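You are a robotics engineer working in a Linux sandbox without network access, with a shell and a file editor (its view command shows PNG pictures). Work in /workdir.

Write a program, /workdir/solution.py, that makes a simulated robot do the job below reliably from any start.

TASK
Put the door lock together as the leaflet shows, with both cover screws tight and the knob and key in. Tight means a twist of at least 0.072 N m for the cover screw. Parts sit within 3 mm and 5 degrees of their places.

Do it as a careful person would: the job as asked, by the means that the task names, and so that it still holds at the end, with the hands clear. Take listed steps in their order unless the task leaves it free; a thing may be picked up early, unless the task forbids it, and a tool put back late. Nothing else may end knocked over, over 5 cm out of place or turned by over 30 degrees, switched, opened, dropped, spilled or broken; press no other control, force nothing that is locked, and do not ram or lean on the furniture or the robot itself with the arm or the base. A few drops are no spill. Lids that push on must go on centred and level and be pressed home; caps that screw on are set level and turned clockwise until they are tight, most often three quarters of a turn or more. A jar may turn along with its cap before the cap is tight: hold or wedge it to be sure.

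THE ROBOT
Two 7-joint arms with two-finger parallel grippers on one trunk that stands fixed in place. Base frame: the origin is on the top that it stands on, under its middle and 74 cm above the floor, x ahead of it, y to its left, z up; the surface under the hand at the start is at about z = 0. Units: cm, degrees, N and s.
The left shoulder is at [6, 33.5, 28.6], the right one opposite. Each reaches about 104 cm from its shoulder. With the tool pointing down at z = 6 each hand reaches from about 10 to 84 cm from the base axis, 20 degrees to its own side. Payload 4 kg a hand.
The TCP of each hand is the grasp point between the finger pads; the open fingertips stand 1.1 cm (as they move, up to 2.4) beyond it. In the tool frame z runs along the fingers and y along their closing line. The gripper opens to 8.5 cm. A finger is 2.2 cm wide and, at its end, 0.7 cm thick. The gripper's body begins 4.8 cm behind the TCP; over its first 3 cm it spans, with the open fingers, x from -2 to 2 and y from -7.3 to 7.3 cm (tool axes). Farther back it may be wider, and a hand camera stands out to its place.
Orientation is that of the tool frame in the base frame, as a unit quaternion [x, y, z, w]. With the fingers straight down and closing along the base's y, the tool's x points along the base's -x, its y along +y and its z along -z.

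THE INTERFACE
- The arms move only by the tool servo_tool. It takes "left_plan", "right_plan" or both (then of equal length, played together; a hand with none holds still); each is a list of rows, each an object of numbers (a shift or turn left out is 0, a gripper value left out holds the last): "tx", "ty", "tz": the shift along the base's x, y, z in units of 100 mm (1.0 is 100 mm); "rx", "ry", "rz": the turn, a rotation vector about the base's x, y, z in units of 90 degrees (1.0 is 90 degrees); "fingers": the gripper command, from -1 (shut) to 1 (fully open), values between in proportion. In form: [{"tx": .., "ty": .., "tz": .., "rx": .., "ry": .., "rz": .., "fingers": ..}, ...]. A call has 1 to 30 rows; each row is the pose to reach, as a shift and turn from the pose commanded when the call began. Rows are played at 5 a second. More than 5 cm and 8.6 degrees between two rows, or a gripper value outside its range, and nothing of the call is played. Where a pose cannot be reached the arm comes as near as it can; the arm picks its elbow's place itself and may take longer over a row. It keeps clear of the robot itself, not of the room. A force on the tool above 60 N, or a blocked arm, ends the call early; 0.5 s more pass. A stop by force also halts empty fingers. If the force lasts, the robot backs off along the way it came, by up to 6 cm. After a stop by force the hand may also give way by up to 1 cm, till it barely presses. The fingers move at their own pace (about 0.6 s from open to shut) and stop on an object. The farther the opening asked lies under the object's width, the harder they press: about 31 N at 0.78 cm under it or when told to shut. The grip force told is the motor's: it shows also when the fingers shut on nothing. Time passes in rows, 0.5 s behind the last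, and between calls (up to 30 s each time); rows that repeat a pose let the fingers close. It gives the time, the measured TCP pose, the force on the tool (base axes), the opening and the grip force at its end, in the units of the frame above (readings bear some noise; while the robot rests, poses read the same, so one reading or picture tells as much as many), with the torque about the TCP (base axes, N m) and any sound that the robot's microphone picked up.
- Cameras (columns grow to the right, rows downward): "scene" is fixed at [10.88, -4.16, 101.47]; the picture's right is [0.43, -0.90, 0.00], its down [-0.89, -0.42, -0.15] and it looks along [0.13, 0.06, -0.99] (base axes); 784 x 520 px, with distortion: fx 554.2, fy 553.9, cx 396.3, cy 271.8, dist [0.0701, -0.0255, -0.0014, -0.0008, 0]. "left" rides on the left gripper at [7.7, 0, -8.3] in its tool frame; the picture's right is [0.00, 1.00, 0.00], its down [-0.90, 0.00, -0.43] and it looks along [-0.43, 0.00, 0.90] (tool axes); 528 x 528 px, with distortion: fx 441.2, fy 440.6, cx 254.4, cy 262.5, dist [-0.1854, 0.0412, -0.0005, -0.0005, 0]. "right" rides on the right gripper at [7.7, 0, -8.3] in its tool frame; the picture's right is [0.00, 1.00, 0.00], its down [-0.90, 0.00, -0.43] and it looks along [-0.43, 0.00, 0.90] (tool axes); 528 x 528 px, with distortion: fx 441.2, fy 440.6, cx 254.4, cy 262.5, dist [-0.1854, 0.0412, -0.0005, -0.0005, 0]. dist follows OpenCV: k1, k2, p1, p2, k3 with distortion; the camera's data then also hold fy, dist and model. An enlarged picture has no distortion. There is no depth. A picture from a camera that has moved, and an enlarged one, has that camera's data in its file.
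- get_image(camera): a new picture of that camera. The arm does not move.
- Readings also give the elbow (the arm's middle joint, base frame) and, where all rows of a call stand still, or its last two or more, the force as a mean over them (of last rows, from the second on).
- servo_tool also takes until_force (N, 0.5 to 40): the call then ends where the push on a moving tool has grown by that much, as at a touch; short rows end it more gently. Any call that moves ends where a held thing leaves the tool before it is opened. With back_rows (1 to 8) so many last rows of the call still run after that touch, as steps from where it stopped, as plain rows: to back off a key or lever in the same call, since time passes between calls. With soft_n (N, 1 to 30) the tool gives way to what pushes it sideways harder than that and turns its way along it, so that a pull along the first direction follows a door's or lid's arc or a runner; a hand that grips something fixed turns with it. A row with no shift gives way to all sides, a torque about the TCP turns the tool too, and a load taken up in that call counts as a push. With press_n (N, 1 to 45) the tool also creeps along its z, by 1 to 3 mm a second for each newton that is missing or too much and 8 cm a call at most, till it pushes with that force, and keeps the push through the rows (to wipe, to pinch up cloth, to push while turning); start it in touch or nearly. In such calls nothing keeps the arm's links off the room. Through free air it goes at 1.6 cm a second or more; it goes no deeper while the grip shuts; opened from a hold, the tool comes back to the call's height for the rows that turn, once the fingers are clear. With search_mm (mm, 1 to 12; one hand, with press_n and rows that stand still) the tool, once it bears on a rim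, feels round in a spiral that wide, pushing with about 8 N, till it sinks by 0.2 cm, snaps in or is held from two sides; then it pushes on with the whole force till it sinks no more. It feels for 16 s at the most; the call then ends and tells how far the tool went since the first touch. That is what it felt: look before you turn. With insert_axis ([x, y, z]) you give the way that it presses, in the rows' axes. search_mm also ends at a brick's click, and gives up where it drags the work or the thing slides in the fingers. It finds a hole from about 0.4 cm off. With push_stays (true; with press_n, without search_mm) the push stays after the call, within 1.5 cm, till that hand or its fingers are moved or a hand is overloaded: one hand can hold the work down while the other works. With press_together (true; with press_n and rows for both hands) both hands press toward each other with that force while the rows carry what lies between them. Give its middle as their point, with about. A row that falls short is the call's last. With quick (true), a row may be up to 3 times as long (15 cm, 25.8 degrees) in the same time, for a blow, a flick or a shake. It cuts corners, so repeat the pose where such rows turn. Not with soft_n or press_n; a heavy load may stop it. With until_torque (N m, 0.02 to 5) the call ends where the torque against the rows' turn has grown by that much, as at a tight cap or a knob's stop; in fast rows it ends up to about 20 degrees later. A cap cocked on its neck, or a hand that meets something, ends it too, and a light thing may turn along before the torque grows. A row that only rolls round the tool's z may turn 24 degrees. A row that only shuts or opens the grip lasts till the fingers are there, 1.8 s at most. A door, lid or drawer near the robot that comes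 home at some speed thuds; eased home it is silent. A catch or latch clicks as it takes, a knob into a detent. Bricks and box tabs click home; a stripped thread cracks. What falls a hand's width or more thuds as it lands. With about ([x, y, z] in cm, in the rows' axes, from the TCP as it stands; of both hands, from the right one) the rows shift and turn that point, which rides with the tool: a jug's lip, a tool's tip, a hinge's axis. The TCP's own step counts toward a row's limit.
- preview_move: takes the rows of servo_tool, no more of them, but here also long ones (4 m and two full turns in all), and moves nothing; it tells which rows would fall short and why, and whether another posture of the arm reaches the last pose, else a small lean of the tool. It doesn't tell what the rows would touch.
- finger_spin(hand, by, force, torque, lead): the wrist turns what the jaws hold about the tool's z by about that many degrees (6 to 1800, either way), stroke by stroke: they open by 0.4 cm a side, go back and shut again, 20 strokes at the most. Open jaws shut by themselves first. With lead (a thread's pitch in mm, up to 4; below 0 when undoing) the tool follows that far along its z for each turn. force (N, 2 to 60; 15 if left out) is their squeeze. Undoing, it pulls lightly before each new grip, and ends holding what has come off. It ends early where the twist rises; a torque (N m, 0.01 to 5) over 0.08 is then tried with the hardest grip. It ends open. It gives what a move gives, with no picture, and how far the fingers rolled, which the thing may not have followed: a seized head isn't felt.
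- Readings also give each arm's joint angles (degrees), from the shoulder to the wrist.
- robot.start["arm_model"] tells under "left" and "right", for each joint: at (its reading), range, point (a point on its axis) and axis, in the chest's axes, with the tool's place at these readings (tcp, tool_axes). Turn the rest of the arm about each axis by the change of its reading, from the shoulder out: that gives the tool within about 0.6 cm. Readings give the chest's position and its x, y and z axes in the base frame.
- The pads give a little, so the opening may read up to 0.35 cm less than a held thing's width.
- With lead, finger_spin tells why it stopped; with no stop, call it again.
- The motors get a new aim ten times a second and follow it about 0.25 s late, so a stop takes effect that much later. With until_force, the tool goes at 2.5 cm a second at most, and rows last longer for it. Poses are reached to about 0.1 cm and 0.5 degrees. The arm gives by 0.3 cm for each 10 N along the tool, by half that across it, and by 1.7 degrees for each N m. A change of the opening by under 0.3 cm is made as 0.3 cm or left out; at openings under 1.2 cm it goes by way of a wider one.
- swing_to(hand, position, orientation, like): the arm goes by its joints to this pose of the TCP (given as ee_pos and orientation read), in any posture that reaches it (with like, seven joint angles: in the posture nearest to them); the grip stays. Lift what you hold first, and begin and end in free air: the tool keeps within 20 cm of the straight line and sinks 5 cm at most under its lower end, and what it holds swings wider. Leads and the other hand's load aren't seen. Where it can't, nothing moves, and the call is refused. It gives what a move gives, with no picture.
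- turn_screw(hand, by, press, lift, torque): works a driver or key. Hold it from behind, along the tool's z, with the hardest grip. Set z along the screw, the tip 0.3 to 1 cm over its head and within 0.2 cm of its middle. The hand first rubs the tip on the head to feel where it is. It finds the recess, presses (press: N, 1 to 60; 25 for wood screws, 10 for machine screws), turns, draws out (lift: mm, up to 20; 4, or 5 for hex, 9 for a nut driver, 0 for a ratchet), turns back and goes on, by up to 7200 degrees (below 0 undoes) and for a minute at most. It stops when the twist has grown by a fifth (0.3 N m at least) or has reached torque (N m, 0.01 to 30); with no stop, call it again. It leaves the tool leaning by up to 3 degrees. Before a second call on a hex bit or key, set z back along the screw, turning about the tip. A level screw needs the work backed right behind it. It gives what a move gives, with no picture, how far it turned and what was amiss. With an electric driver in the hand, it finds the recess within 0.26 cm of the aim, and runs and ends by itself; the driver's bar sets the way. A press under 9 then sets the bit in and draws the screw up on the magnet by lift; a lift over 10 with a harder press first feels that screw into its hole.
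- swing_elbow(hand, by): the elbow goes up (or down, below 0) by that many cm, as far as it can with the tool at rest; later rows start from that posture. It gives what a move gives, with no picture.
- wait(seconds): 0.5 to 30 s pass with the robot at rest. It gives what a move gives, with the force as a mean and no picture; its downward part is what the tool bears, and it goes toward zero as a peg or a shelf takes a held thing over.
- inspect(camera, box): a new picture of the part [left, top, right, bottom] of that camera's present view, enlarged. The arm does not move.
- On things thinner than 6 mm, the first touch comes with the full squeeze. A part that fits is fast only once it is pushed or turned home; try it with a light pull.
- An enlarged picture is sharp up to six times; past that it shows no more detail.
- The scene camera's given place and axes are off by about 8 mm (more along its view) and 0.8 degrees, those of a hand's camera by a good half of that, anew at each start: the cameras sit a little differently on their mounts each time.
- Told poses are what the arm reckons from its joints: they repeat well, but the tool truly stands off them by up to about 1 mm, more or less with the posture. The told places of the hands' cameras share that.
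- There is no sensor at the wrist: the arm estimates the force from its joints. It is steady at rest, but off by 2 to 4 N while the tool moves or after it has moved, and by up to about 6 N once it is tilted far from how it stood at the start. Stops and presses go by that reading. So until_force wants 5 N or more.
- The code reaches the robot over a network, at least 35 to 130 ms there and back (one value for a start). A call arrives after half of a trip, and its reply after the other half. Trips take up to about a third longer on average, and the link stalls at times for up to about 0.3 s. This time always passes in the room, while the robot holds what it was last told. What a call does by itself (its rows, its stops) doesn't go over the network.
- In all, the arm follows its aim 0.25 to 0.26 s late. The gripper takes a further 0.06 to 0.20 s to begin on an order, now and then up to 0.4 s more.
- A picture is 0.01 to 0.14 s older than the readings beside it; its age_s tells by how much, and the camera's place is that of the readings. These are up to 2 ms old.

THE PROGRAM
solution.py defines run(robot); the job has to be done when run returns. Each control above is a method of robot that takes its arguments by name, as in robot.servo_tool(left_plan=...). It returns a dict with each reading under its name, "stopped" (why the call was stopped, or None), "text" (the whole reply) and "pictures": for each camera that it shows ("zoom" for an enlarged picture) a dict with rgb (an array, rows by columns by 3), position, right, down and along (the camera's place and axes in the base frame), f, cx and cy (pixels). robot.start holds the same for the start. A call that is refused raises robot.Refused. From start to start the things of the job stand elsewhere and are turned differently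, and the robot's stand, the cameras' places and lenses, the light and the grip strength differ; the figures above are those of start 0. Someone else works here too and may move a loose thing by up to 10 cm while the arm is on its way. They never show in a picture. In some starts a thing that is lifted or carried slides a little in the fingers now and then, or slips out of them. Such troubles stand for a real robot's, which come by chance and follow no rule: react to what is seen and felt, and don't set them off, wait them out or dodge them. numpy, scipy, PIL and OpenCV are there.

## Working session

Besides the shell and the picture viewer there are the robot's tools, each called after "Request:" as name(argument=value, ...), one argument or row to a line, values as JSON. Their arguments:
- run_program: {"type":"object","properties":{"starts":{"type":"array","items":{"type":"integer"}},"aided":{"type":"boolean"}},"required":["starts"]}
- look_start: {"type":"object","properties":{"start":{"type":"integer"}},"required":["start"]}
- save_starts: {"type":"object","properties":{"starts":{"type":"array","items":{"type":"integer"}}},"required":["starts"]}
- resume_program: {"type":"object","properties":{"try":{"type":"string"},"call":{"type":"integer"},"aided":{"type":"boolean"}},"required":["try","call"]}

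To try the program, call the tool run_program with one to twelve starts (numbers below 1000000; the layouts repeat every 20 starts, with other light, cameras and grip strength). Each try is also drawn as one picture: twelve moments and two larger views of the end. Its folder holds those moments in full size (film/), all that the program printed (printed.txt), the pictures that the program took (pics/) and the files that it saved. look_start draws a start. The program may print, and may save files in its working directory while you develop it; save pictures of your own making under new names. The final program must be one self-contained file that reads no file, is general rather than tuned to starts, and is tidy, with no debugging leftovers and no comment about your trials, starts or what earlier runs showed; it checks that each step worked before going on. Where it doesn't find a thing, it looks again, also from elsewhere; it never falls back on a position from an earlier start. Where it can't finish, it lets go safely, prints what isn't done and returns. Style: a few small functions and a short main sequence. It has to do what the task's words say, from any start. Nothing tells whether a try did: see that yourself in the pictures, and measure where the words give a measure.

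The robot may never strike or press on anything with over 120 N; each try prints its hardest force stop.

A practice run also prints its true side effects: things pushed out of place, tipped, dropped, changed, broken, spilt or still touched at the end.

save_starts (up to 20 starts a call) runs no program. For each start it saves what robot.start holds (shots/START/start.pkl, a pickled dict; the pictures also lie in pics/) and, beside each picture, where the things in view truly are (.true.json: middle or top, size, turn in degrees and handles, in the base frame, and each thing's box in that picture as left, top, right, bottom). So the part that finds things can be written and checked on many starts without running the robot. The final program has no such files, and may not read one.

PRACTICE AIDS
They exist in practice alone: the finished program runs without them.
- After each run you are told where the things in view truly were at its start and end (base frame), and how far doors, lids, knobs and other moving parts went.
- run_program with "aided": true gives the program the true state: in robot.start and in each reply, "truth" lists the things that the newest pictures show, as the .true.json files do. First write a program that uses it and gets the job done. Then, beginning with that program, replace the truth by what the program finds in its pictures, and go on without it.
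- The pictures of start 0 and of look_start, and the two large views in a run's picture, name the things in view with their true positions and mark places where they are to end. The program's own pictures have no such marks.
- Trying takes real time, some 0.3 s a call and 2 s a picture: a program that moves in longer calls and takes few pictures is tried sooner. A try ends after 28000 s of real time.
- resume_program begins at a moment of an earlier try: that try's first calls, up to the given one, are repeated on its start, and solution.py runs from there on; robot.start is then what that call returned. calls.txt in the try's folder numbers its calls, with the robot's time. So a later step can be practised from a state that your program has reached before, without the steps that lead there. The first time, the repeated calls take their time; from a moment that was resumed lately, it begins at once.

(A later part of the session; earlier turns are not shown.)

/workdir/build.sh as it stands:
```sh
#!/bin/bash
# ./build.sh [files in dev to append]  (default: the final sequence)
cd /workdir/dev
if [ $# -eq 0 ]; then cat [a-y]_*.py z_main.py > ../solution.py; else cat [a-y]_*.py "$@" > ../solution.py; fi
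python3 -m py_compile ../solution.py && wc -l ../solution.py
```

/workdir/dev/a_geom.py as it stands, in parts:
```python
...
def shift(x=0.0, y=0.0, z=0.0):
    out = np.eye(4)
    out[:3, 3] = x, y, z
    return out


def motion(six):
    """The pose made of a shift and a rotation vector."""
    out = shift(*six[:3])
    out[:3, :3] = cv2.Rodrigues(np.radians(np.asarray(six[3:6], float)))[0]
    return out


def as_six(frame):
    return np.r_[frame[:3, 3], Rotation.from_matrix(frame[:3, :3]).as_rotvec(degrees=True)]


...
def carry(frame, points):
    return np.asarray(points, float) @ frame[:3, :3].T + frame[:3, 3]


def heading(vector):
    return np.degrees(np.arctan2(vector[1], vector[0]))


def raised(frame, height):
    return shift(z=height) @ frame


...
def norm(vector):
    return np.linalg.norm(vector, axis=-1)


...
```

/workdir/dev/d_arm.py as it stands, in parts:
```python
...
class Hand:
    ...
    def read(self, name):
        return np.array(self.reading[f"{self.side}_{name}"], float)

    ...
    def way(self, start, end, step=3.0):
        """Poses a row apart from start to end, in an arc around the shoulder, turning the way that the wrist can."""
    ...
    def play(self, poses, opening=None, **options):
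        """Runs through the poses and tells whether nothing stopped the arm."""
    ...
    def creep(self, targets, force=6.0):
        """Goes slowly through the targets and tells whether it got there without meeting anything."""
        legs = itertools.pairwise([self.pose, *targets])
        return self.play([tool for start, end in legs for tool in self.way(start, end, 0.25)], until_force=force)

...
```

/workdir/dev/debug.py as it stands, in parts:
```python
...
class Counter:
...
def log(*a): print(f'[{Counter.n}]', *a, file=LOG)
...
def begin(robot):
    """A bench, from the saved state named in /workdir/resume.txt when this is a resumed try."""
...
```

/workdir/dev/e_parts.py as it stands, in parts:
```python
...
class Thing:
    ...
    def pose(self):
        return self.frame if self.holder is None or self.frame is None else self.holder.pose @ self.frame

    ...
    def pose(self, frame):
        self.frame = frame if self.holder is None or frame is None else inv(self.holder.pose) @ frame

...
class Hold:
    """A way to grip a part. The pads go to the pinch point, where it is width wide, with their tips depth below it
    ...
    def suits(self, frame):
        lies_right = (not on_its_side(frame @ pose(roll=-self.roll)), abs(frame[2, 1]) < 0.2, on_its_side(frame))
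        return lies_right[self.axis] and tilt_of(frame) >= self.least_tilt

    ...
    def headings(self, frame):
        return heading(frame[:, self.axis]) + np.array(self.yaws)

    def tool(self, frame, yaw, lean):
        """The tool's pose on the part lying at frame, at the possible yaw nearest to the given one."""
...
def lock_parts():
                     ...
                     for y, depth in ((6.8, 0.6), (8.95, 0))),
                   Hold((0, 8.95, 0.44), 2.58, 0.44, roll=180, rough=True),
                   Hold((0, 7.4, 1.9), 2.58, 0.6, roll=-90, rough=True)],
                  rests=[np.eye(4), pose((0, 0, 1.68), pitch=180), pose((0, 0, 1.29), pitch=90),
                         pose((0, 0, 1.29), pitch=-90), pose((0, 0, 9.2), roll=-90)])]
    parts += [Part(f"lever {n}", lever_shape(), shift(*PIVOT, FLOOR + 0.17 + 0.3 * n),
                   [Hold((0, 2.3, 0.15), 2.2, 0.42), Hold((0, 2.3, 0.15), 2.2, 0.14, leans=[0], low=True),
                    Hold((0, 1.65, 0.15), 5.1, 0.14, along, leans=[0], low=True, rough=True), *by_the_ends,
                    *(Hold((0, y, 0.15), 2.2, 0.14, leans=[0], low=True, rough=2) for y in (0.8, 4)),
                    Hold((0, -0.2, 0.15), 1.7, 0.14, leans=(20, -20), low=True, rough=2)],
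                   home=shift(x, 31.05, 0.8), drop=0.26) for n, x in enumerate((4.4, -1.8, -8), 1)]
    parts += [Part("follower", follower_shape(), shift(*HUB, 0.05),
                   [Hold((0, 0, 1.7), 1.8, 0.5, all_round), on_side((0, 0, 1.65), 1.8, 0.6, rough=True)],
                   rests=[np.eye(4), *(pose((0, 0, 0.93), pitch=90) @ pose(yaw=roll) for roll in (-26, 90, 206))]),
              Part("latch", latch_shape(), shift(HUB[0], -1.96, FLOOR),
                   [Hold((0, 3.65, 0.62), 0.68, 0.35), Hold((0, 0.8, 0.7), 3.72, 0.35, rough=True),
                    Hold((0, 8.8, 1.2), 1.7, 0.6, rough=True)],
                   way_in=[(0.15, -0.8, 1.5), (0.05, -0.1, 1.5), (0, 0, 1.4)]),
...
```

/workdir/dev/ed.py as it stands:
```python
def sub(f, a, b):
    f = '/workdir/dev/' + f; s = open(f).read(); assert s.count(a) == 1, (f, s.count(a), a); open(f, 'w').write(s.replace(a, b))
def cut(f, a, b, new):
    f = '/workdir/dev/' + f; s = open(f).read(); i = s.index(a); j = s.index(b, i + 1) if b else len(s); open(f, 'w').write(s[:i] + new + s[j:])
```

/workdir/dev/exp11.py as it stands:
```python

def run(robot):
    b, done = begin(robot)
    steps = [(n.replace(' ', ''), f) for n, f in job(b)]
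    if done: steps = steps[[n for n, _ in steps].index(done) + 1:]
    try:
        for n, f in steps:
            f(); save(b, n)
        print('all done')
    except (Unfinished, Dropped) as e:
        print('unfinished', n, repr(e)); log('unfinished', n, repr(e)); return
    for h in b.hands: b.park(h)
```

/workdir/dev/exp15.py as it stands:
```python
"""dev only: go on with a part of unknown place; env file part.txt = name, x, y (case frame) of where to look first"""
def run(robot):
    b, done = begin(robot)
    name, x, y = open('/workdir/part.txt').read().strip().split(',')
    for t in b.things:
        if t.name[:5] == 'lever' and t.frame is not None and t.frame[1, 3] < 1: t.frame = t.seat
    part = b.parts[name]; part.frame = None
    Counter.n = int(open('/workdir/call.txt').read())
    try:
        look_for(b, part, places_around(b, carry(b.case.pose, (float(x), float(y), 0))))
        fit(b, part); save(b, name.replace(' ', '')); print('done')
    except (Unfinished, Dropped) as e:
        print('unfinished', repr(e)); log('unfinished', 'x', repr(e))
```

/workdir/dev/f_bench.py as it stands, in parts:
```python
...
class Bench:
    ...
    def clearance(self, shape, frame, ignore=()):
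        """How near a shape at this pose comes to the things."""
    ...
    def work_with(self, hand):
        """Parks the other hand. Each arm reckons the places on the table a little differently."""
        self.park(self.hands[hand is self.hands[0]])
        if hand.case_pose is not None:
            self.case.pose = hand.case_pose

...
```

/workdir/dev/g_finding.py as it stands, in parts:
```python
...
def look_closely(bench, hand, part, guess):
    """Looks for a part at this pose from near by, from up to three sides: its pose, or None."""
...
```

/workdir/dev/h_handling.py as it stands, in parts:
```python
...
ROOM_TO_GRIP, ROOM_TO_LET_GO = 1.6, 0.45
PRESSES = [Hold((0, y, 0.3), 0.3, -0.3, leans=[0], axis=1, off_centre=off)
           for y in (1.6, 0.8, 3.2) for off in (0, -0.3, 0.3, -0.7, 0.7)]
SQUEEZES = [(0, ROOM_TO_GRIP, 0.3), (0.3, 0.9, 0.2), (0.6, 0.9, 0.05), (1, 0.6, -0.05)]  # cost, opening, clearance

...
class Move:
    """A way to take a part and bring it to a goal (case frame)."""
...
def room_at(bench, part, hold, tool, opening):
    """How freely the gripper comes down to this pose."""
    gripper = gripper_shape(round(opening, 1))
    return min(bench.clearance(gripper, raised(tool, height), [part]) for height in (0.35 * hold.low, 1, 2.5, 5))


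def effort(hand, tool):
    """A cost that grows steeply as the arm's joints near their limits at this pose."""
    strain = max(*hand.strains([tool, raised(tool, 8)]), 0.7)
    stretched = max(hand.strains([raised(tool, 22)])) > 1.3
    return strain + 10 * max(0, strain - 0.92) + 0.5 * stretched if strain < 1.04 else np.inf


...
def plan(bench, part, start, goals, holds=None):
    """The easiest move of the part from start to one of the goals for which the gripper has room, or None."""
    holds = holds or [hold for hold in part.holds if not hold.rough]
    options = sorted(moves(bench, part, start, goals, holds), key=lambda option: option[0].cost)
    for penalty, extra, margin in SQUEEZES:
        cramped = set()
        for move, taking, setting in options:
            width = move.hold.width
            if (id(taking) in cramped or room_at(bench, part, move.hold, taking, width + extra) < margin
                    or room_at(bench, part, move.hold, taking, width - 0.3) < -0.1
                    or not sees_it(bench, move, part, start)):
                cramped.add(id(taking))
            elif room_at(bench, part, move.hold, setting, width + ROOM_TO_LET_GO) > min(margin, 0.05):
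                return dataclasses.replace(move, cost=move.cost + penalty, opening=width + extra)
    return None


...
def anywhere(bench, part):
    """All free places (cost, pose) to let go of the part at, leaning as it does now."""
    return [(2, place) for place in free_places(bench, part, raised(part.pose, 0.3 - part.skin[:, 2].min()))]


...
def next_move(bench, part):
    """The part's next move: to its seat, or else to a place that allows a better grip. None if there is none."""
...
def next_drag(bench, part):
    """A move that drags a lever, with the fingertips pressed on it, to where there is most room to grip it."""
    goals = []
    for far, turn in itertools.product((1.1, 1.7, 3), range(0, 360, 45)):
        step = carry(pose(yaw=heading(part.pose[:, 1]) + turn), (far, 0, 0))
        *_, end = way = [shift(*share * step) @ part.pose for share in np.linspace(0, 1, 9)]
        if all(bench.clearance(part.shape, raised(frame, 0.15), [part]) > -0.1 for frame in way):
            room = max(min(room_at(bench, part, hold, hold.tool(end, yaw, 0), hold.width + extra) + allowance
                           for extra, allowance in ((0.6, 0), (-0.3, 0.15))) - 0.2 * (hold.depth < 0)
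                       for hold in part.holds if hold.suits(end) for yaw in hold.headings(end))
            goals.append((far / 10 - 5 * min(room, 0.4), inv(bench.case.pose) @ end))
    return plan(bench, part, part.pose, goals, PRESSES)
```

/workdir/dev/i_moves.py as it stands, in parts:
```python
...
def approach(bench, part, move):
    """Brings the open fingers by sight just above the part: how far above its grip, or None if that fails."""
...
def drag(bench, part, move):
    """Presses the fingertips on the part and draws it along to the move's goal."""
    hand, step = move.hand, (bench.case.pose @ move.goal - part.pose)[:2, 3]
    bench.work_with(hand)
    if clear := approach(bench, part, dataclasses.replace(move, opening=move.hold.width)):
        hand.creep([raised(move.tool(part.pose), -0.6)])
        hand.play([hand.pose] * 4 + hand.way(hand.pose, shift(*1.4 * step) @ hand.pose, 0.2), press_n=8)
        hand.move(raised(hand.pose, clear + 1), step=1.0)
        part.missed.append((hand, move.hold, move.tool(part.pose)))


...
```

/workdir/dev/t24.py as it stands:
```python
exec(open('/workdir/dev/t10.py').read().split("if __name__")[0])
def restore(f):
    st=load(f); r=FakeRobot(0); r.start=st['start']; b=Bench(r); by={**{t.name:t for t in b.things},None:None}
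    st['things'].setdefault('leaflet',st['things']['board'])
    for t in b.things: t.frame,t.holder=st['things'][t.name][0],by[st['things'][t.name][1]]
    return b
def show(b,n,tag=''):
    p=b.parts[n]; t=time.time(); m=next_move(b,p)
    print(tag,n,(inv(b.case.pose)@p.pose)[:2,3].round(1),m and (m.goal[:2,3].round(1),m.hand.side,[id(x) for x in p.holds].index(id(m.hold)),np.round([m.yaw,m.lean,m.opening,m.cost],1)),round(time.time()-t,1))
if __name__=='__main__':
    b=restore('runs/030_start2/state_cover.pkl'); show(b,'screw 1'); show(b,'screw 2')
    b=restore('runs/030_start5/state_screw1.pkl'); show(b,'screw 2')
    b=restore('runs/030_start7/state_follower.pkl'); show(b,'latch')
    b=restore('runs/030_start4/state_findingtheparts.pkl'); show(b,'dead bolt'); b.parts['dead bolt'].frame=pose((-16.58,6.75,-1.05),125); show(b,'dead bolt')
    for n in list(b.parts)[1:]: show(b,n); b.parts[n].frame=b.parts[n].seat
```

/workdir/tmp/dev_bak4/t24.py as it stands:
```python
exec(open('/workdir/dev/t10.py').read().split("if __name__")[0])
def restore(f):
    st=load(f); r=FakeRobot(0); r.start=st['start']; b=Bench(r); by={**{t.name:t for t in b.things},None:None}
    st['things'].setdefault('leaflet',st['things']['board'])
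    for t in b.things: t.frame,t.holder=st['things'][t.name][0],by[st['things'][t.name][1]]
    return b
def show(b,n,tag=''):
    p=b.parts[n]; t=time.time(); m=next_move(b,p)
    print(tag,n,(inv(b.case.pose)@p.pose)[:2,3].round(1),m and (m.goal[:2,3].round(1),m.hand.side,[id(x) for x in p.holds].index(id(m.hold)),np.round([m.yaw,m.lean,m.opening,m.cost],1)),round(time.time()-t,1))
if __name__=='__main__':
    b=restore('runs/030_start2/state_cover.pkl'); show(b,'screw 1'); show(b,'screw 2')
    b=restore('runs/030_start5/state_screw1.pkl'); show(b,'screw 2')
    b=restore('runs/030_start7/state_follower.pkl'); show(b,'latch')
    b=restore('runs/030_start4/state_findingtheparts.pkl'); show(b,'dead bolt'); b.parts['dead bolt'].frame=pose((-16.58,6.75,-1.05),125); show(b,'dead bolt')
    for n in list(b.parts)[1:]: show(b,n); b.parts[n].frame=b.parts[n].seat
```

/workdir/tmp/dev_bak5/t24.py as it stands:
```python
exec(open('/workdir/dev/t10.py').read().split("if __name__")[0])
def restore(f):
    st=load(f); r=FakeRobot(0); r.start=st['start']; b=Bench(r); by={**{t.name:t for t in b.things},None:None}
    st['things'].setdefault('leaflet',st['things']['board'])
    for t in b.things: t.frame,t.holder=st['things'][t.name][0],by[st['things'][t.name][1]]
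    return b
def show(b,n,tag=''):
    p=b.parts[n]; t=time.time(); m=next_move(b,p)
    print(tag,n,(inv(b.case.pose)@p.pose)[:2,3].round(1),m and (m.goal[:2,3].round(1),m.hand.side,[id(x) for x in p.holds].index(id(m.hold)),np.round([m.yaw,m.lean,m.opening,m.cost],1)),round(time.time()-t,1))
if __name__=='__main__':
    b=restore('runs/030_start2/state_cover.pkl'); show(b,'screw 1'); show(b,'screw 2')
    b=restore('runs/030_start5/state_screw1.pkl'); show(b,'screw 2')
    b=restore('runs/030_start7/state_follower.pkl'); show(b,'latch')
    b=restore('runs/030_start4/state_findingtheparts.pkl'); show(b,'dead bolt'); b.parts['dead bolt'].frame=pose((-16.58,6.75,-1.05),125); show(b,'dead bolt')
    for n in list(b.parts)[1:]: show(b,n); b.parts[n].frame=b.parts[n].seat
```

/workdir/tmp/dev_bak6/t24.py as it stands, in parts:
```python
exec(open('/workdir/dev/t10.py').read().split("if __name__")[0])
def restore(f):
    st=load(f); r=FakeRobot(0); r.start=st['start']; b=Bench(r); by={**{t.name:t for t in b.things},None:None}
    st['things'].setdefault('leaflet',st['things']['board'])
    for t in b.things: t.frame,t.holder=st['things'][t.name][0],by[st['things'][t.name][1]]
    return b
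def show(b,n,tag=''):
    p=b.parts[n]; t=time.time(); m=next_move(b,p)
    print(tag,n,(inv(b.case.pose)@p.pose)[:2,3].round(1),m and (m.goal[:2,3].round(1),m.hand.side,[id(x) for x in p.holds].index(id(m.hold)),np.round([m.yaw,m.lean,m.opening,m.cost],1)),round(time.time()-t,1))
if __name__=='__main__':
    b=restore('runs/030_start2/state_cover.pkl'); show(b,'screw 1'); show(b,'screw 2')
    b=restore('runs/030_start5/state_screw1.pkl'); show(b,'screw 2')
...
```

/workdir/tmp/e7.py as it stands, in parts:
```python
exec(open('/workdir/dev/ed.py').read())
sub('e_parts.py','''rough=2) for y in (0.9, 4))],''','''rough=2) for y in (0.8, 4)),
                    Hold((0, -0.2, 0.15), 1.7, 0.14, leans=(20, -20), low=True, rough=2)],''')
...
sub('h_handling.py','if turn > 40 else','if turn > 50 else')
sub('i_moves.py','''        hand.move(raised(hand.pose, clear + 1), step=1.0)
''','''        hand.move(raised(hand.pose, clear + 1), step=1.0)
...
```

```bash
cd /workdir && ./build.sh >/dev/null; cat > dev/t48.py <<'E'
exec(open('/workdir/dev/t24.py').read().rsplit("if __name__",1)[0])
b=restore('runs/038_start8/state_lever1.pkl'); p=b.parts['lever 2']; l=b.parts['lever 1']; l.frame=l.seat
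for six in ([-1.0,1.41,1.13,-1.9,40.4,11.9],[-.53,1.63,.87,2.2,22.6,25.3],[-.33,1.59,.85,1.7,21,29.2]):
    p.frame=motion(six); print(six)
    for i,h in enumerate(p.holds):
        if h.suits(p.pose):
            for l in h.leans[:3]:
                y=h.headings(p.pose)[0]; T=h.tool(p.pose,y,l)
                r=[room_at(b,p,h,T,h.width+e) for e in (.6,.3,-.3)]
                if max(r[:2])>-.15: print('  ',i,l,np.round(r,2),[round(effort(H,h.tool(p.pose,yy,l)),1) for H in b.hands for yy in h.headings(p.pose)])
import cProfile,pstats
cProfile.run("next_move(b,p)",'/tmp/p'); pstats.Stats('/tmp/p').sort_stats('cumtime').print_stats(12)
E
python3 dev/t48.py | cut -c1-150 | grep -v '^$'
```

```text
[-1.0, 1.41, 1.13, -1.9, 40.4, 11.9]
   17 20 [-0.1  -0.01  0.17] [np.float64(0.7), np.float64(0.9), np.float64(0.7), np.float64(0.7)]
[-0.53, 1.63, 0.87, 2.2, 22.6, 25.3]
   10 0 [-0.27 -0.13 -0.22] [np.float64(0.7), np.float64(0.7), np.float64(0.7), np.float64(1.5)]
   17 20 [-0.01  0.1   0.14] [np.float64(0.7), np.float64(2.1), np.float64(0.7), np.float64(0.7)]
[-0.33, 1.59, 0.85, 1.7, 21, 29.2]
   10 0 [-0.1  -0.14 -0.24] [np.float64(0.7), np.float64(0.7), np.float64(0.7), np.float64(1.8)]
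   17 20 [-0.12  0.03  0.14] [np.float64(0.7), inf, np.float64(0.7), np.float64(0.7)]
   17 -20 [-0.14 -0.2  -0.08] [np.float64(0.7), np.float64(0.9), np.float64(0.7), np.float64(0.7)]
Sat Dec 26 10:03:34 2026    /tmp/p
         28818461 function calls (28500178 primitive calls) in 62.099 seconds
   Ordered by: cumulative time
   List reduced from 167 to 12 due to restriction <12>
   ncalls  tottime  percall  cumtime  percall filename:lineno(function)
        1    0.000    0.000   62.099   62.099 {built-in method builtins.exec}
        1    0.000    0.000   62.098   62.098 <string>:1(<module>)
        1    0.000    0.000   62.098   62.098 /workdir/dev/h_handling.py:125(next_move)
       60    0.035    0.001   61.611    1.027 /workdir/dev/h_handling.py:74(plan)
        1    0.000    0.000   58.890   58.890 {built-in method builtins.next}
        4    0.003    0.001   58.890   14.723 /workdir/dev/h_handling.py:131(<genexpr>)
     7558    0.501    0.000   48.230    0.006 /workdir/dev/f_bench.py:35(clearance)
     1839    0.021    0.000   48.142    0.026 /workdir/dev/h_handling.py:29(room_at)
184710/9075    0.072    0.000   47.984    0.005 {built-in method builtins.min}
     9195    0.028    0.000   47.955    0.005 /workdir/dev/h_handling.py:32(<genexpr>)
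  4454593   29.907    0.000   29.907    0.000 {method 'reduce' of 'numpy.ufunc' objects}
        4    0.000    0.000   29.771    7.443 /workdir/dev/h_handling.py:113(detours)
```

```bash
cd /workdir && cat > tmp/e8.py <<'E'
exec(open('/workdir/dev/ed.py').read())
sub('h_handling.py','''SQUEEZES = [(0, ROOM_TO_GRIP, 0.3), (0.3, 0.9, 0.2), (0.6, 0.9, 0.05), (1, 0.6, -0.05)]  # cost, opening, clearance''',
'''# From roomy to tight: the cost, how much wider than the part the fingers open, and the clearance that they need.
SQUEEZES = [(0, ROOM_TO_GRIP, 0.3), (0.3, 0.9, 0.2), (0.6, 0.9, 0.05), (1, 0.6, -0.05), (3, 0.45, -0.12)]''')
sub('h_handling.py','> min(margin, 0.05):','> np.clip(margin, -0.05, 0.05):')
E
python3 tmp/e8.py; ./build.sh debug.py exp15.py
```

```text
1977 ../solution.py
```

Request:
resume_program(
  try="038_start8",
  call=139,
  aided=true,
)

```text
start 8: the program ran to its end; ended at 802 s after 157 calls; force stops 0; side effects: none; picture: runs/041_start8/film.png
truly, at the start (base frame, cm): dead bolt middle [10.4, 0.8, 0.9], turned 125.0 degrees; lock lever middle [21.0, 26.2, 2.0], turned -90.0 degrees; lock lever middle [27.2, 26.2, 2.0], turned -90.0 degrees; lock lever middle [33.4, 26.2, 2.0], turned -90.0 degrees; latch follower middle [30.3, 14.3, 2.2], turned -153.0 degrees; spring latch middle [42.9, 24.4, 1.9], turned -70.0 degrees; lock cover middle [23.0, -26.0, 2.9], turned -90.0 degrees; door knob middle [41.6, 7.0, 4.8], turned -87.0 degrees; door key middle [42.7, -2.5, 4.8], turned -90.0 degrees; cover screw middle [38.2, -16.0, 1.3], turned 28.0 degrees; cover screw middle [32.1, -30.0, 1.3], turned -44.0 degrees; electric cross screwdriver middle [41.9, -31.5, 16.9], turned -90.0 degrees; way bar (green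 end pushed in: it drives in; red: o middle [41.4, -31.5, 11.8], slid to 0.5 (shut -0.5, open 0.5); electric cross screwdriver shaft middle [42.0, -31.5, 6.5], turned to -0.0 degrees (shut 0.0, open 360.0); tool block middle [42.0, -31.5, 4.5], turned -90.0 degrees; lock leaflet middle [58.7, -6.5, 13.3], turned -90.0 degrees
truly, at the end (base frame, cm): dead bolt middle [26.5, -2.5, 2.3], turned -90.0 degrees; lock lever middle [21.0, 26.1, 2.0], turned -90.0 degrees; lock lever middle [27.9, -3.6, 2.1], turned -70.0 degrees; lock lever middle [26.4, -4.9, 2.0], turned -85.0 degrees; latch follower middle [30.3, 14.3, 2.2], turned -153.0 degrees; spring latch middle [42.9, 24.4, 1.9], turned -70.0 degrees; lock cover middle [23.0, -26.0, 2.9], turned -90.0 degrees; door knob middle [41.6, 7.0, 4.8], turned -87.0 degrees; cover screw middle [38.2, -16.0, 1.3], turned 28.0 degrees; cover screw middle [32.1, -30.0, 1.3], turned -44.0 degrees; lock case middle [29.0, -6.5, 2.5], turned -90.0 degrees; lock work board middle [31.5, -6.5, 2.3], turned -90.0 degrees; lock leaflet middle [58.7, -6.5, 13.3], turned -90.0 degrees; electric cross screwdriver shaft middle [42.0, -31.5, 6.5], turned to -0.2 degrees (shut 0.0, open 360.0); tool block middle [42.0, -31.5, 4.5], turned -90.0 degrees; way bar (green end pushed in: it drives in; red: o middle [41.4, -31.5, 11.8], slid to 0.5 (shut -0.5, open 0.5)
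truly, parts that move: way bar (green end pushed in: it drives in; red: o slides from -5 (shut) to 5 (open) mm: 5 at the start, 5 to 5 on the way, 5 at the end; electric cross screwdriver shaft turns from 0 (shut) to 360 (open) degrees: -0 at the start, -0.2 to -0 on the way, -0.2 at the end
unfinished Unfinished('the lever 2 could not be picked up')
```

```bash
cd /workdir; grep -vE " reg |NO$" runs/041_start8/log.txt | cut -c1-130 | head -36
```

```text
[145] examine lever 2 r 0.40 (19: 0.95) 0.70 -1.02 1.41 1.16 | -2.0 40.3 11.9 0.95
[149] examine lever 2 r 0.38 (4: 0.97) 0.97 -1.00 1.41 1.13 | -1.9 40.4 11.9 0.97
[149] PLAN lever 2 -1.00 1.41 1.13 | -1.9 40.4 11.9 -> [ 3.2 12.8] right hold 17 [103.4  20.    2.2   6.5]
[154] examine lever 2 r 0.60 (4: 0.93) 0.93 -0.96 1.41 1.17 | -2.4 40.1 11.9 0.93
[156] examine lever 2 r 0.00 (34: 0.98) 0.98 -1.49 1.03 0.53 | 12.2 39.3 -2.2 0.97
[158]   STOP servo_tool stopped in row 8 (right hand): the force on the tool changed by as much as was asked; the 
[158] creep 3.34 False left [ 0.03 -0.01  1.82] F [0.6 1.9 4.2]
[159]   STOP servo_tool stopped in row 3 (right hand): the force on the tool changed by as much as was asked; the 
[159] creep 1.82 False left [0.1  0.03 1.81] F [1.4 1.2 4.3]
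[161] pick False w [8.52, 2.12]
[161] PLAN lever 2 -1.49 1.03 0.53 | 12.2 39.3 -2.2 -> NONE
[161] DRAG NONE
[167] examine lever 2 r 0.65 (8: 0.73) 0.69 -0.80 1.42 1.18 | 0.0 -0.0 12.7 0.65
[168] examine lever 2 r 0.47 (8: 0.78) 0.78 -0.66 1.46 1.31 | 1.8 -23.7 12.3 0.78
[169] examine lever 2 r 0.64 (68: 0.73) 0.54 -0.80 1.42 1.18 | 0.0 -0.0 12.7 0.64
[170] examine lever 2 r 0.34 (68: 0.71) 0.41 -0.80 1.41 1.54 | -5.5 11.3 11.6 0.71
[171] examine lever 2 r 0.61 (19: 0.95) 0.65 -0.99 1.40 1.11 | -1.8 40.2 12.0 0.95
[175] examine lever 2 r 0.36 (4: 0.95) 0.95 -1.00 1.42 1.13 | -1.9 40.4 12.0 0.95
[175] PLAN lever 2 -1.00 1.42 1.13 | -1.9 40.4 12.0 -> [ 2.  12.4] left hold 17 [103.4  20.    2.2   6.9]
[183] examine lever 2 l 0.57 (4: 0.89) 0.89 -0.98 1.42 1.18 | -2.1 39.5 11.9 0.89
[185] examine lever 2 l 0.54 (4: 0.96) 0.96 -1.05 1.43 1.00 | 2.6 35.6 10.7 0.96
[187]   STOP servo_tool stopped in row 14 (left hand): the force on the tool changed by as much as was asked; the 
[187] creep 3.29 False left [-0.08  0.01  0.45] F [ 0.4  0.8 -0.6]
[188]   STOP servo_tool stopped in row 1 (left hand): the held thing left the tool; the commanded pose is now the 
[188] shut 0.0 17.4
[190] pick False w [2.19, 8.52]
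[190] PLAN lever 2 -1.05 1.43 1.00 | 2.6 35.6 10.7 -> [ 3.6 14. ] right hold 17 [283.3 -20.    2.2   7.7]
[198] examine lever 2 r 0.43 (4: 0.92) 0.28 -0.63 1.49 0.92 | -0.1 28.8 20.6 0.92
[200] examine lever 2 r 0.36 (4: 0.91) 0.91 -0.62 1.50 0.90 | -0.2 28.6 20.6 0.91
[202]   STOP servo_tool stopped in row 14 (right hand): the force on the tool changed by as much as was asked; the
[202] creep 3.40 False left [ 0.06 -0.01  0.48] F [ 2.3 -0.6  2.7]
[203] shut 0.0 16.9
[205] pick False w [2.19, 2.19]
[205] PLAN lever 2 -0.62 1.50 0.90 | -0.2 28.6 20.6 -> [ 3.2 15.2] left hold 17 [292.2 -20.    2.3   6.2]
[213] examine lever 2 l 0.48 (4: 0.97) 0.97 -0.71 1.41 0.98 | -0.4 30.5 18.6 0.97
[215] examine lever 2 l 0.31 (4: 0.94) 0.94 -0.70 1.40 0.95 | -0.5 30.7 18.6 0.94
```

```bash
cd /workdir && cat > tmp/e9.py <<'E'
exec(open('/workdir/dev/ed.py').read())
sub('e_parts.py','''for y in (0.8, 4)),
                    Hold((0, -0.2, 0.15), 1.7, 0.14, leans=(20, -20), low=True, rough=2)],''','''for y in (0.8, 4))],''')
E
python3 tmp/e9.py; cat > dev/exp16.py <<'E'
"""dev only: drags by hand"""
def run(robot):
    b, done = begin(robot)
    for t in b.things:
        if t.name[:5] == 'lever' and t.frame is not None and t.frame[1, 3] < 1: t.frame = t.seat
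    part, hand = b.parts['lever 2'], b.hands[1]; Counter.n = 176
    part.frame = motion([-.53, 1.63, .87, 2.2, 22.6, 25.3]); b.work_with(hand)
    for y, off, force in ((0.0, 1.1, 4), (0.0, 1.4, 10), (0.3, 0.6, 4)):
        hold = Hold((0, y, 0.3), 0.0, 0.0, leans=[0], axis=1)
        yaw = heading(part.pose[:, 1]) + 90
        side = np.sign(hold.tool(part.pose, yaw, 0)[:3, 0] @ part.pose[:3, 0])
        hold.off_centre = side * off
        move = Move(0, hand, hold, yaw, 0, None, 0.0)
        clear = approach(b, part, move)
        if not clear: log('no approach'); break
        hand.creep([raised(move.tool(part.pose), -0.6)])
        step = -2.5 * part.pose[:3, 1] * (1, 1, 0); p0 = hand.pose
        hand.play([hand.pose] * 3 + hand.way(hand.pose, shift(*step) @ hand.pose, 0.2), press_n=force)
        log('dragged', (hand.pose - p0)[:3, 3].round(2), hand.read('ft_force'), hand.reading['text'][-200:])
        hand.move(raised(hand.pose, 3), step=1.0)
        guess = part.pose; part.frame = None
        part.pose = look_closely(b, hand, part, guess)
        if part.frame is None: part.pose = look_closely(b, hand, part, shift(*step * .7) @ guess)
        if part.frame is None or norm(part.pose - guess).max() > 1.2: break
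E
./build.sh debug.py exp16.py
```

```text
1987 ../solution.py
```

Request:
resume_program(
  try="040_start8",
  call=176,
  aided=true,
)

```text
start 8: the program ran to its end; ended at 390 s after 17 calls; force stops 0; side effects: none; picture: runs/042_start8/film.png
truly, at the start (base frame, cm): dead bolt middle [10.4, 0.8, 0.9], turned 125.0 degrees; lock lever middle [21.0, 26.2, 2.0], turned -90.0 degrees; lock lever middle [27.2, 26.2, 2.0], turned -90.0 degrees; lock lever middle [33.4, 26.2, 2.0], turned -90.0 degrees; latch follower middle [30.3, 14.3, 2.2], turned -153.0 degrees; spring latch middle [42.9, 24.4, 1.9], turned -70.0 degrees; lock cover middle [23.0, -26.0, 2.9], turned -90.0 degrees; door knob middle [41.6, 7.0, 4.8], turned -87.0 degrees; door key middle [42.7, -2.5, 4.8], turned -90.0 degrees; cover screw middle [38.2, -16.0, 1.3], turned 28.0 degrees; cover screw middle [32.1, -30.0, 1.3], turned -44.0 degrees; electric cross screwdriver middle [41.9, -31.5, 16.9], turned -90.0 degrees; way bar (green end pushed in: it drives in; red: o middle [41.4, -31.5, 11.8], slid to 0.5 (shut -0.5, open 0.5); electric cross screwdriver shaft middle [42.0, -31.5, 6.5], turned to -0.0 degrees (shut 0.0, open 360.0); tool block middle [42.0, -31.5, 4.5], turned -90.0 degrees; lock leaflet middle [58.7, -6.5, 13.3], turned -90.0 degrees
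truly, at the end (base frame, cm): dead bolt middle [26.6, -2.5, 2.3], turned -90.0 degrees; lock lever middle [21.0, 26.1, 2.0], turned -90.0 degrees; lock lever middle [28.5, -5.2, 2.0], turned -69.0 degrees; lock lever middle [26.4, -4.9, 2.0], turned -85.0 degrees; latch follower middle [30.3, 14.3, 2.2], turned -153.0 degrees; spring latch middle [42.9, 24.4, 1.9], turned -70.0 degrees; lock cover middle [23.0, -26.0, 2.9], turned -90.0 degrees; door knob middle [41.6, 7.0, 4.8], turned -87.0 degrees; door key middle [42.7, -2.5, 4.8], turned -90.0 degrees; cover screw middle [38.2, -16.0, 1.3], turned 28.0 degrees; cover screw middle [32.1, -30.0, 1.3], turned -44.0 degrees; lock case middle [29.0, -6.5, 2.5], turned -90.0 degrees; lock work board middle [31.5, -6.5, 2.3], turned -90.0 degrees; lock leaflet middle [58.7, -6.5, 13.3], turned -90.0 degrees; way bar (green end pushed in: it drives in; red: o middle [41.4, -31.5, 11.8], slid to 0.5 (shut -0.5, open 0.5); electric cross screwdriver middle [41.9, -31.5, 16.9], turned -90.0 degrees
truly, parts that move: way bar (green end pushed in: it drives in; red: o slides from -5 (shut) to 5 (open) mm: 5 at the start, 5 to 5 on the way, 5 at the end; electric cross screwdriver shaft turns from 0 (shut) to 360 (open) degrees: -0 at the start, -0 to -0 on the way, -0 at the end
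```

```bash
cd /workdir; grep -vE " reg " runs/042_start8/log.txt | cut -c1-200 | head -36
```

```text
[181] examine lever 2 r 0.63 (4: 0.96) 0.96 -0.53 1.57 0.87 | 1.2 23.6 25.5 0.96
[183] examine lever 2 r 0.52 (4: 0.83) 0.83 -0.53 1.57 0.82 | 1.8 23.5 25.3 0.83
[185]   STOP servo_tool stopped in row 10 (right hand): the force on the tool changed by as much as was asked; the
[185] creep 2.31 False left [0.03 0.04 0.5 ] F [0.7 0.1 2.4]
[186] dragged [ 1.   -2.2  -0.15] [-0.1  2.7  3.7] 
right_elbow: [22.51, -16.92, 63.8]
right joints allow a turn about the tool's z of: [220.0, -270.0]
chest position: [-0.03, 0.0, 28.58]
chest axes: [[1.0, 0.0, 0.0], [0.0, 1.0, 0.0], [0.0, 0.0, 1.0]]
[193] examine lever 2 r 0.22 (19: 0.97) 0.16 0.01 -0.19 0.87 | -1.5 26.5 21.1 0.97
```

```bash
cd /workdir && cat > tmp/e10.py <<'E'
exec(open('/workdir/dev/ed.py').read())
cut('h_handling.py','PRESSES = ','# From roomy','')
sub('h_handling.py','''    return plan(bench, part, part.pose, goals, PRESSES)
''','''    slope = part.pose[2, 0]
    presses = [Hold((x * np.sign(-slope), y, 0.3), 0.3, -1.1 * abs(slope), leans=[0], axis=1, rough=4 * rank)
               for rank, x in enumerate((1.1, 0.3, -0.3)) for y in (0, 1.2, 3)]
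    return plan(bench, part, part.pose, goals, presses)
''')
sub('h_handling.py','''"""A move that drags a lever, with the fingertips pressed on it, to where there is most room to grip it."""''',
'''"""A move that drags a lever to where there is most room to grip it, with the fingertips pressed on it: on its
    lower side if they can be."""''')
sub('i_moves.py','press_n=8)\n        hand.move','press_n=5)\n        hand.move')
sub('i_moves.py','shift(*1.4 * step)','shift(*1.3 * step)')
E
python3 tmp/e10.py; ./build.sh; cat > dev/t44.py <<'E'
exec(open('/workdir/dev/t24.py').read().rsplit("if __name__",1)[0])
b=restore('runs/038_start8/state_lever1.pkl'); p=b.parts['lever 2']; l=b.parts['lever 1']; l.frame=l.seat
for six in ([-1.0,1.41,1.13,-1.9,40.4,11.9],[-.53,1.63,.87,2.2,22.6,25.3],[0,-.19,.87,-1.5,26.5,21.1],[-4.12,1.12,.93,-.3,-22.7,-.2]):
    p.frame=motion(six); t=time.time(); m=next_drag(b,p)
    print(m and (as_six(m.goal).round(1),m.hand.side,np.round(m.hold.pinch,1),round(m.yaw),m.opening,round(m.cost,2)),round(time.time()-t,1))
    t=time.time(); m=plan(b,p,p.pose,anywhere(b,p),p.holds); print('  ',m and ([id(x) for x in p.holds].index(id(m.hold)),m.cost),round(time.time()-t,1))
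E
python3 dev/t44.py
```

```text
1889 ../solution.py
(array([-0.7, -0.3,  1.1, -1.9, 40.4, 11.9]), 'right', array([0.3, 0. , 0.3]), 191, 1.2, np.float64(1.74)) 5.8
   None 11.1
(array([-0.1,  0.6,  0.9,  2.2, 22.6, 25.3]), 'right', array([-0.3,  0. ,  0.3]), 204, 1.2, np.float64(3.26)) 5.5
   None 10.3
(array([ 1.1, -3. ,  0.9, -1.5, 26.5, 21.1]), 'left', array([0.3, 1.2, 0.3]), 380, 1.9000000000000001, np.float64(0.83)) 12.8
   (11, np.float64(3.332941181320601)) 1.2
(array([ -4.1,   0. ,   0.9,  -0.3, -22.7,  -0.2]), 'right', array([0.3, 3. , 0.3]), 180, 1.2, np.float64(4.13)) 6.4
   None 8.0
```

```bash
cd /workdir && sed -i 's/y, 0.3), 0.3, -1.1 \* abs(slope)/y, 0.3), 0, -1.1 * abs(slope)/; s/for y in (0, 1.2, 3)\]/for y in (-0.3, 1.2, 3)]/' dev/h_handling.py; ./build.sh; cat > dev/t49.py <<'E'
exec(open('/workdir/dev/t24.py').read().rsplit("if __name__",1)[0])
b=restore('runs/038_start8/state_lever1.pkl'); part=p=b.parts['lever 2']; l=b.parts['lever 1']; l.frame=l.seat; bench=b
for six in ([-1.0,1.41,1.13,-1.9,40.4,11.9],[-.53,1.63,.87,2.2,22.6,25.3],[0,-.19,.87,-1.5,26.5,21.1],[-4.12,1.12,.93,-.3,-22.7,-.2]):
    p.frame=motion(six); print(six)
    for far, turn in itertools.product((1.1, 1.7, 2.3, 3, 4), range(0, 360, 45)):
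        step = carry(pose(yaw=heading(part.pose[:, 1]) + turn), (far, 0, 0))
        *_, end = way = [shift(*share * step) @ part.pose for share in np.linspace(0, 1, 9)]
        c=min(bench.clearance(part.shape, raised(frame, 0.15), [part]) for frame in way)
        if c>-.13:
            r=max((min(room_at(bench, part, hold, hold.tool(end, yaw, 0), hold.width + extra) + allowance for extra, allowance in ((0.6, 0), (-0.3, 0.15))),i) for i,hold in enumerate(part.holds) if hold.suits(end) for yaw in hold.headings(end))
            print('   ',far,turn,'%.2f  %.2f h%d'%(c,*r),end=' |')
    print()
E
python3 dev/t49.py
```

```text
1889 ../solution.py
[-1.0, 1.41, 1.13, -1.9, 40.4, 11.9]
    1.1 180 0.01  0.17 h11 |    1.7 180 0.01  0.34 h10 |    2.3 180 0.02  -0.12 h10 |    3 180 0.02  -0.16 h9 |    4 180 0.00  0.39 h2 |
[-0.53, 1.63, 0.87, 2.2, 22.6, 25.3]
    1.1 180 -0.07  0.18 h10 |    1.7 180 -0.07  0.24 h10 |    2.3 180 -0.07  0.06 h15 |    3 180 -0.07  0.06 h15 |    4 180 -0.06  0.21 h2 |
[0, -0.19, 0.87, -1.5, 26.5, 21.1]
    1.1 0 -0.06  -0.15 h11 |    1.1 180 -0.05  -0.03 h1 |    1.1 225 -0.05  -0.08 h15 |    1.7 0 -0.10  -0.16 h10 |    1.7 180 -0.05  0.02 h10 |    1.7 225 -0.05  -0.08 h15 |    2.3 0 -0.13  -0.35 h15 |    2.3 180 -0.05  0.32 h2 |    2.3 225 -0.07  -0.05 h1 |    3 180 -0.05  0.34 h2 |    3 225 -0.06  -0.12 h5 |    4 180 -0.05  0.35 h8 |    4 225 -0.06  -0.11 h8 |
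[-4.12, 1.12, 0.93, -0.3, -22.7, -0.2]
    1.1 0 -0.12  -0.30 h11 |    1.1 180 -0.04  0.09 h10 |    1.7 180 -0.04  0.09 h11 |    2.3 180 -0.04  0.02 h11 |    3 180 -0.05  -0.09 h6 |    4 180 -0.05  -0.15 h6 |
```

```bash
cd /workdir && cat > tmp/e11.py <<'E'
exec(open('/workdir/dev/ed.py').read())
sub('h_handling.py','product((1.1, 1.7, 3), range','product((1.2, 1.8, 2.8, 4), range')
sub('h_handling.py','- 0.2 * (hold.depth < 0)','- 0.25 * (hold.depth < 0.1)')
sub('h_handling.py','np.linspace(0, 1, 9)','np.linspace(0, 1, 13)')
E
python3 tmp/e11.py; ./build.sh; python3 dev/t44.py | grep -v "^   "; ./build.sh debug.py exp11.py
```

```text
1889 ../solution.py
(array([-0.2, -2.5,  1.1, -1.9, 40.4, 11.9]), 'left', array([ 0.3, -0.3,  0.3]), 191, 1.6, np.float64(0.67)) 6.3
(array([ 1.1, -2. ,  0.9,  2.2, 22.6, 25.3]), 'left', array([ 0.3, -0.3,  0.3]), 384, 0.9, np.float64(1.89)) 7.3
(array([ 1. , -2.8,  0.9, -1.5, 26.5, 21.1]), 'left', array([ 1.1, -0.3,  0.3]), 380, 1.6, np.float64(-0.4)) 11.9
(array([ -4.1,  -0.1,   0.9,  -0.3, -22.7,  -0.2]), 'right', array([0.3, 3. , 0.3]), 180, 0.9, np.float64(4.48)) 6.6
1977 ../solution.py
```

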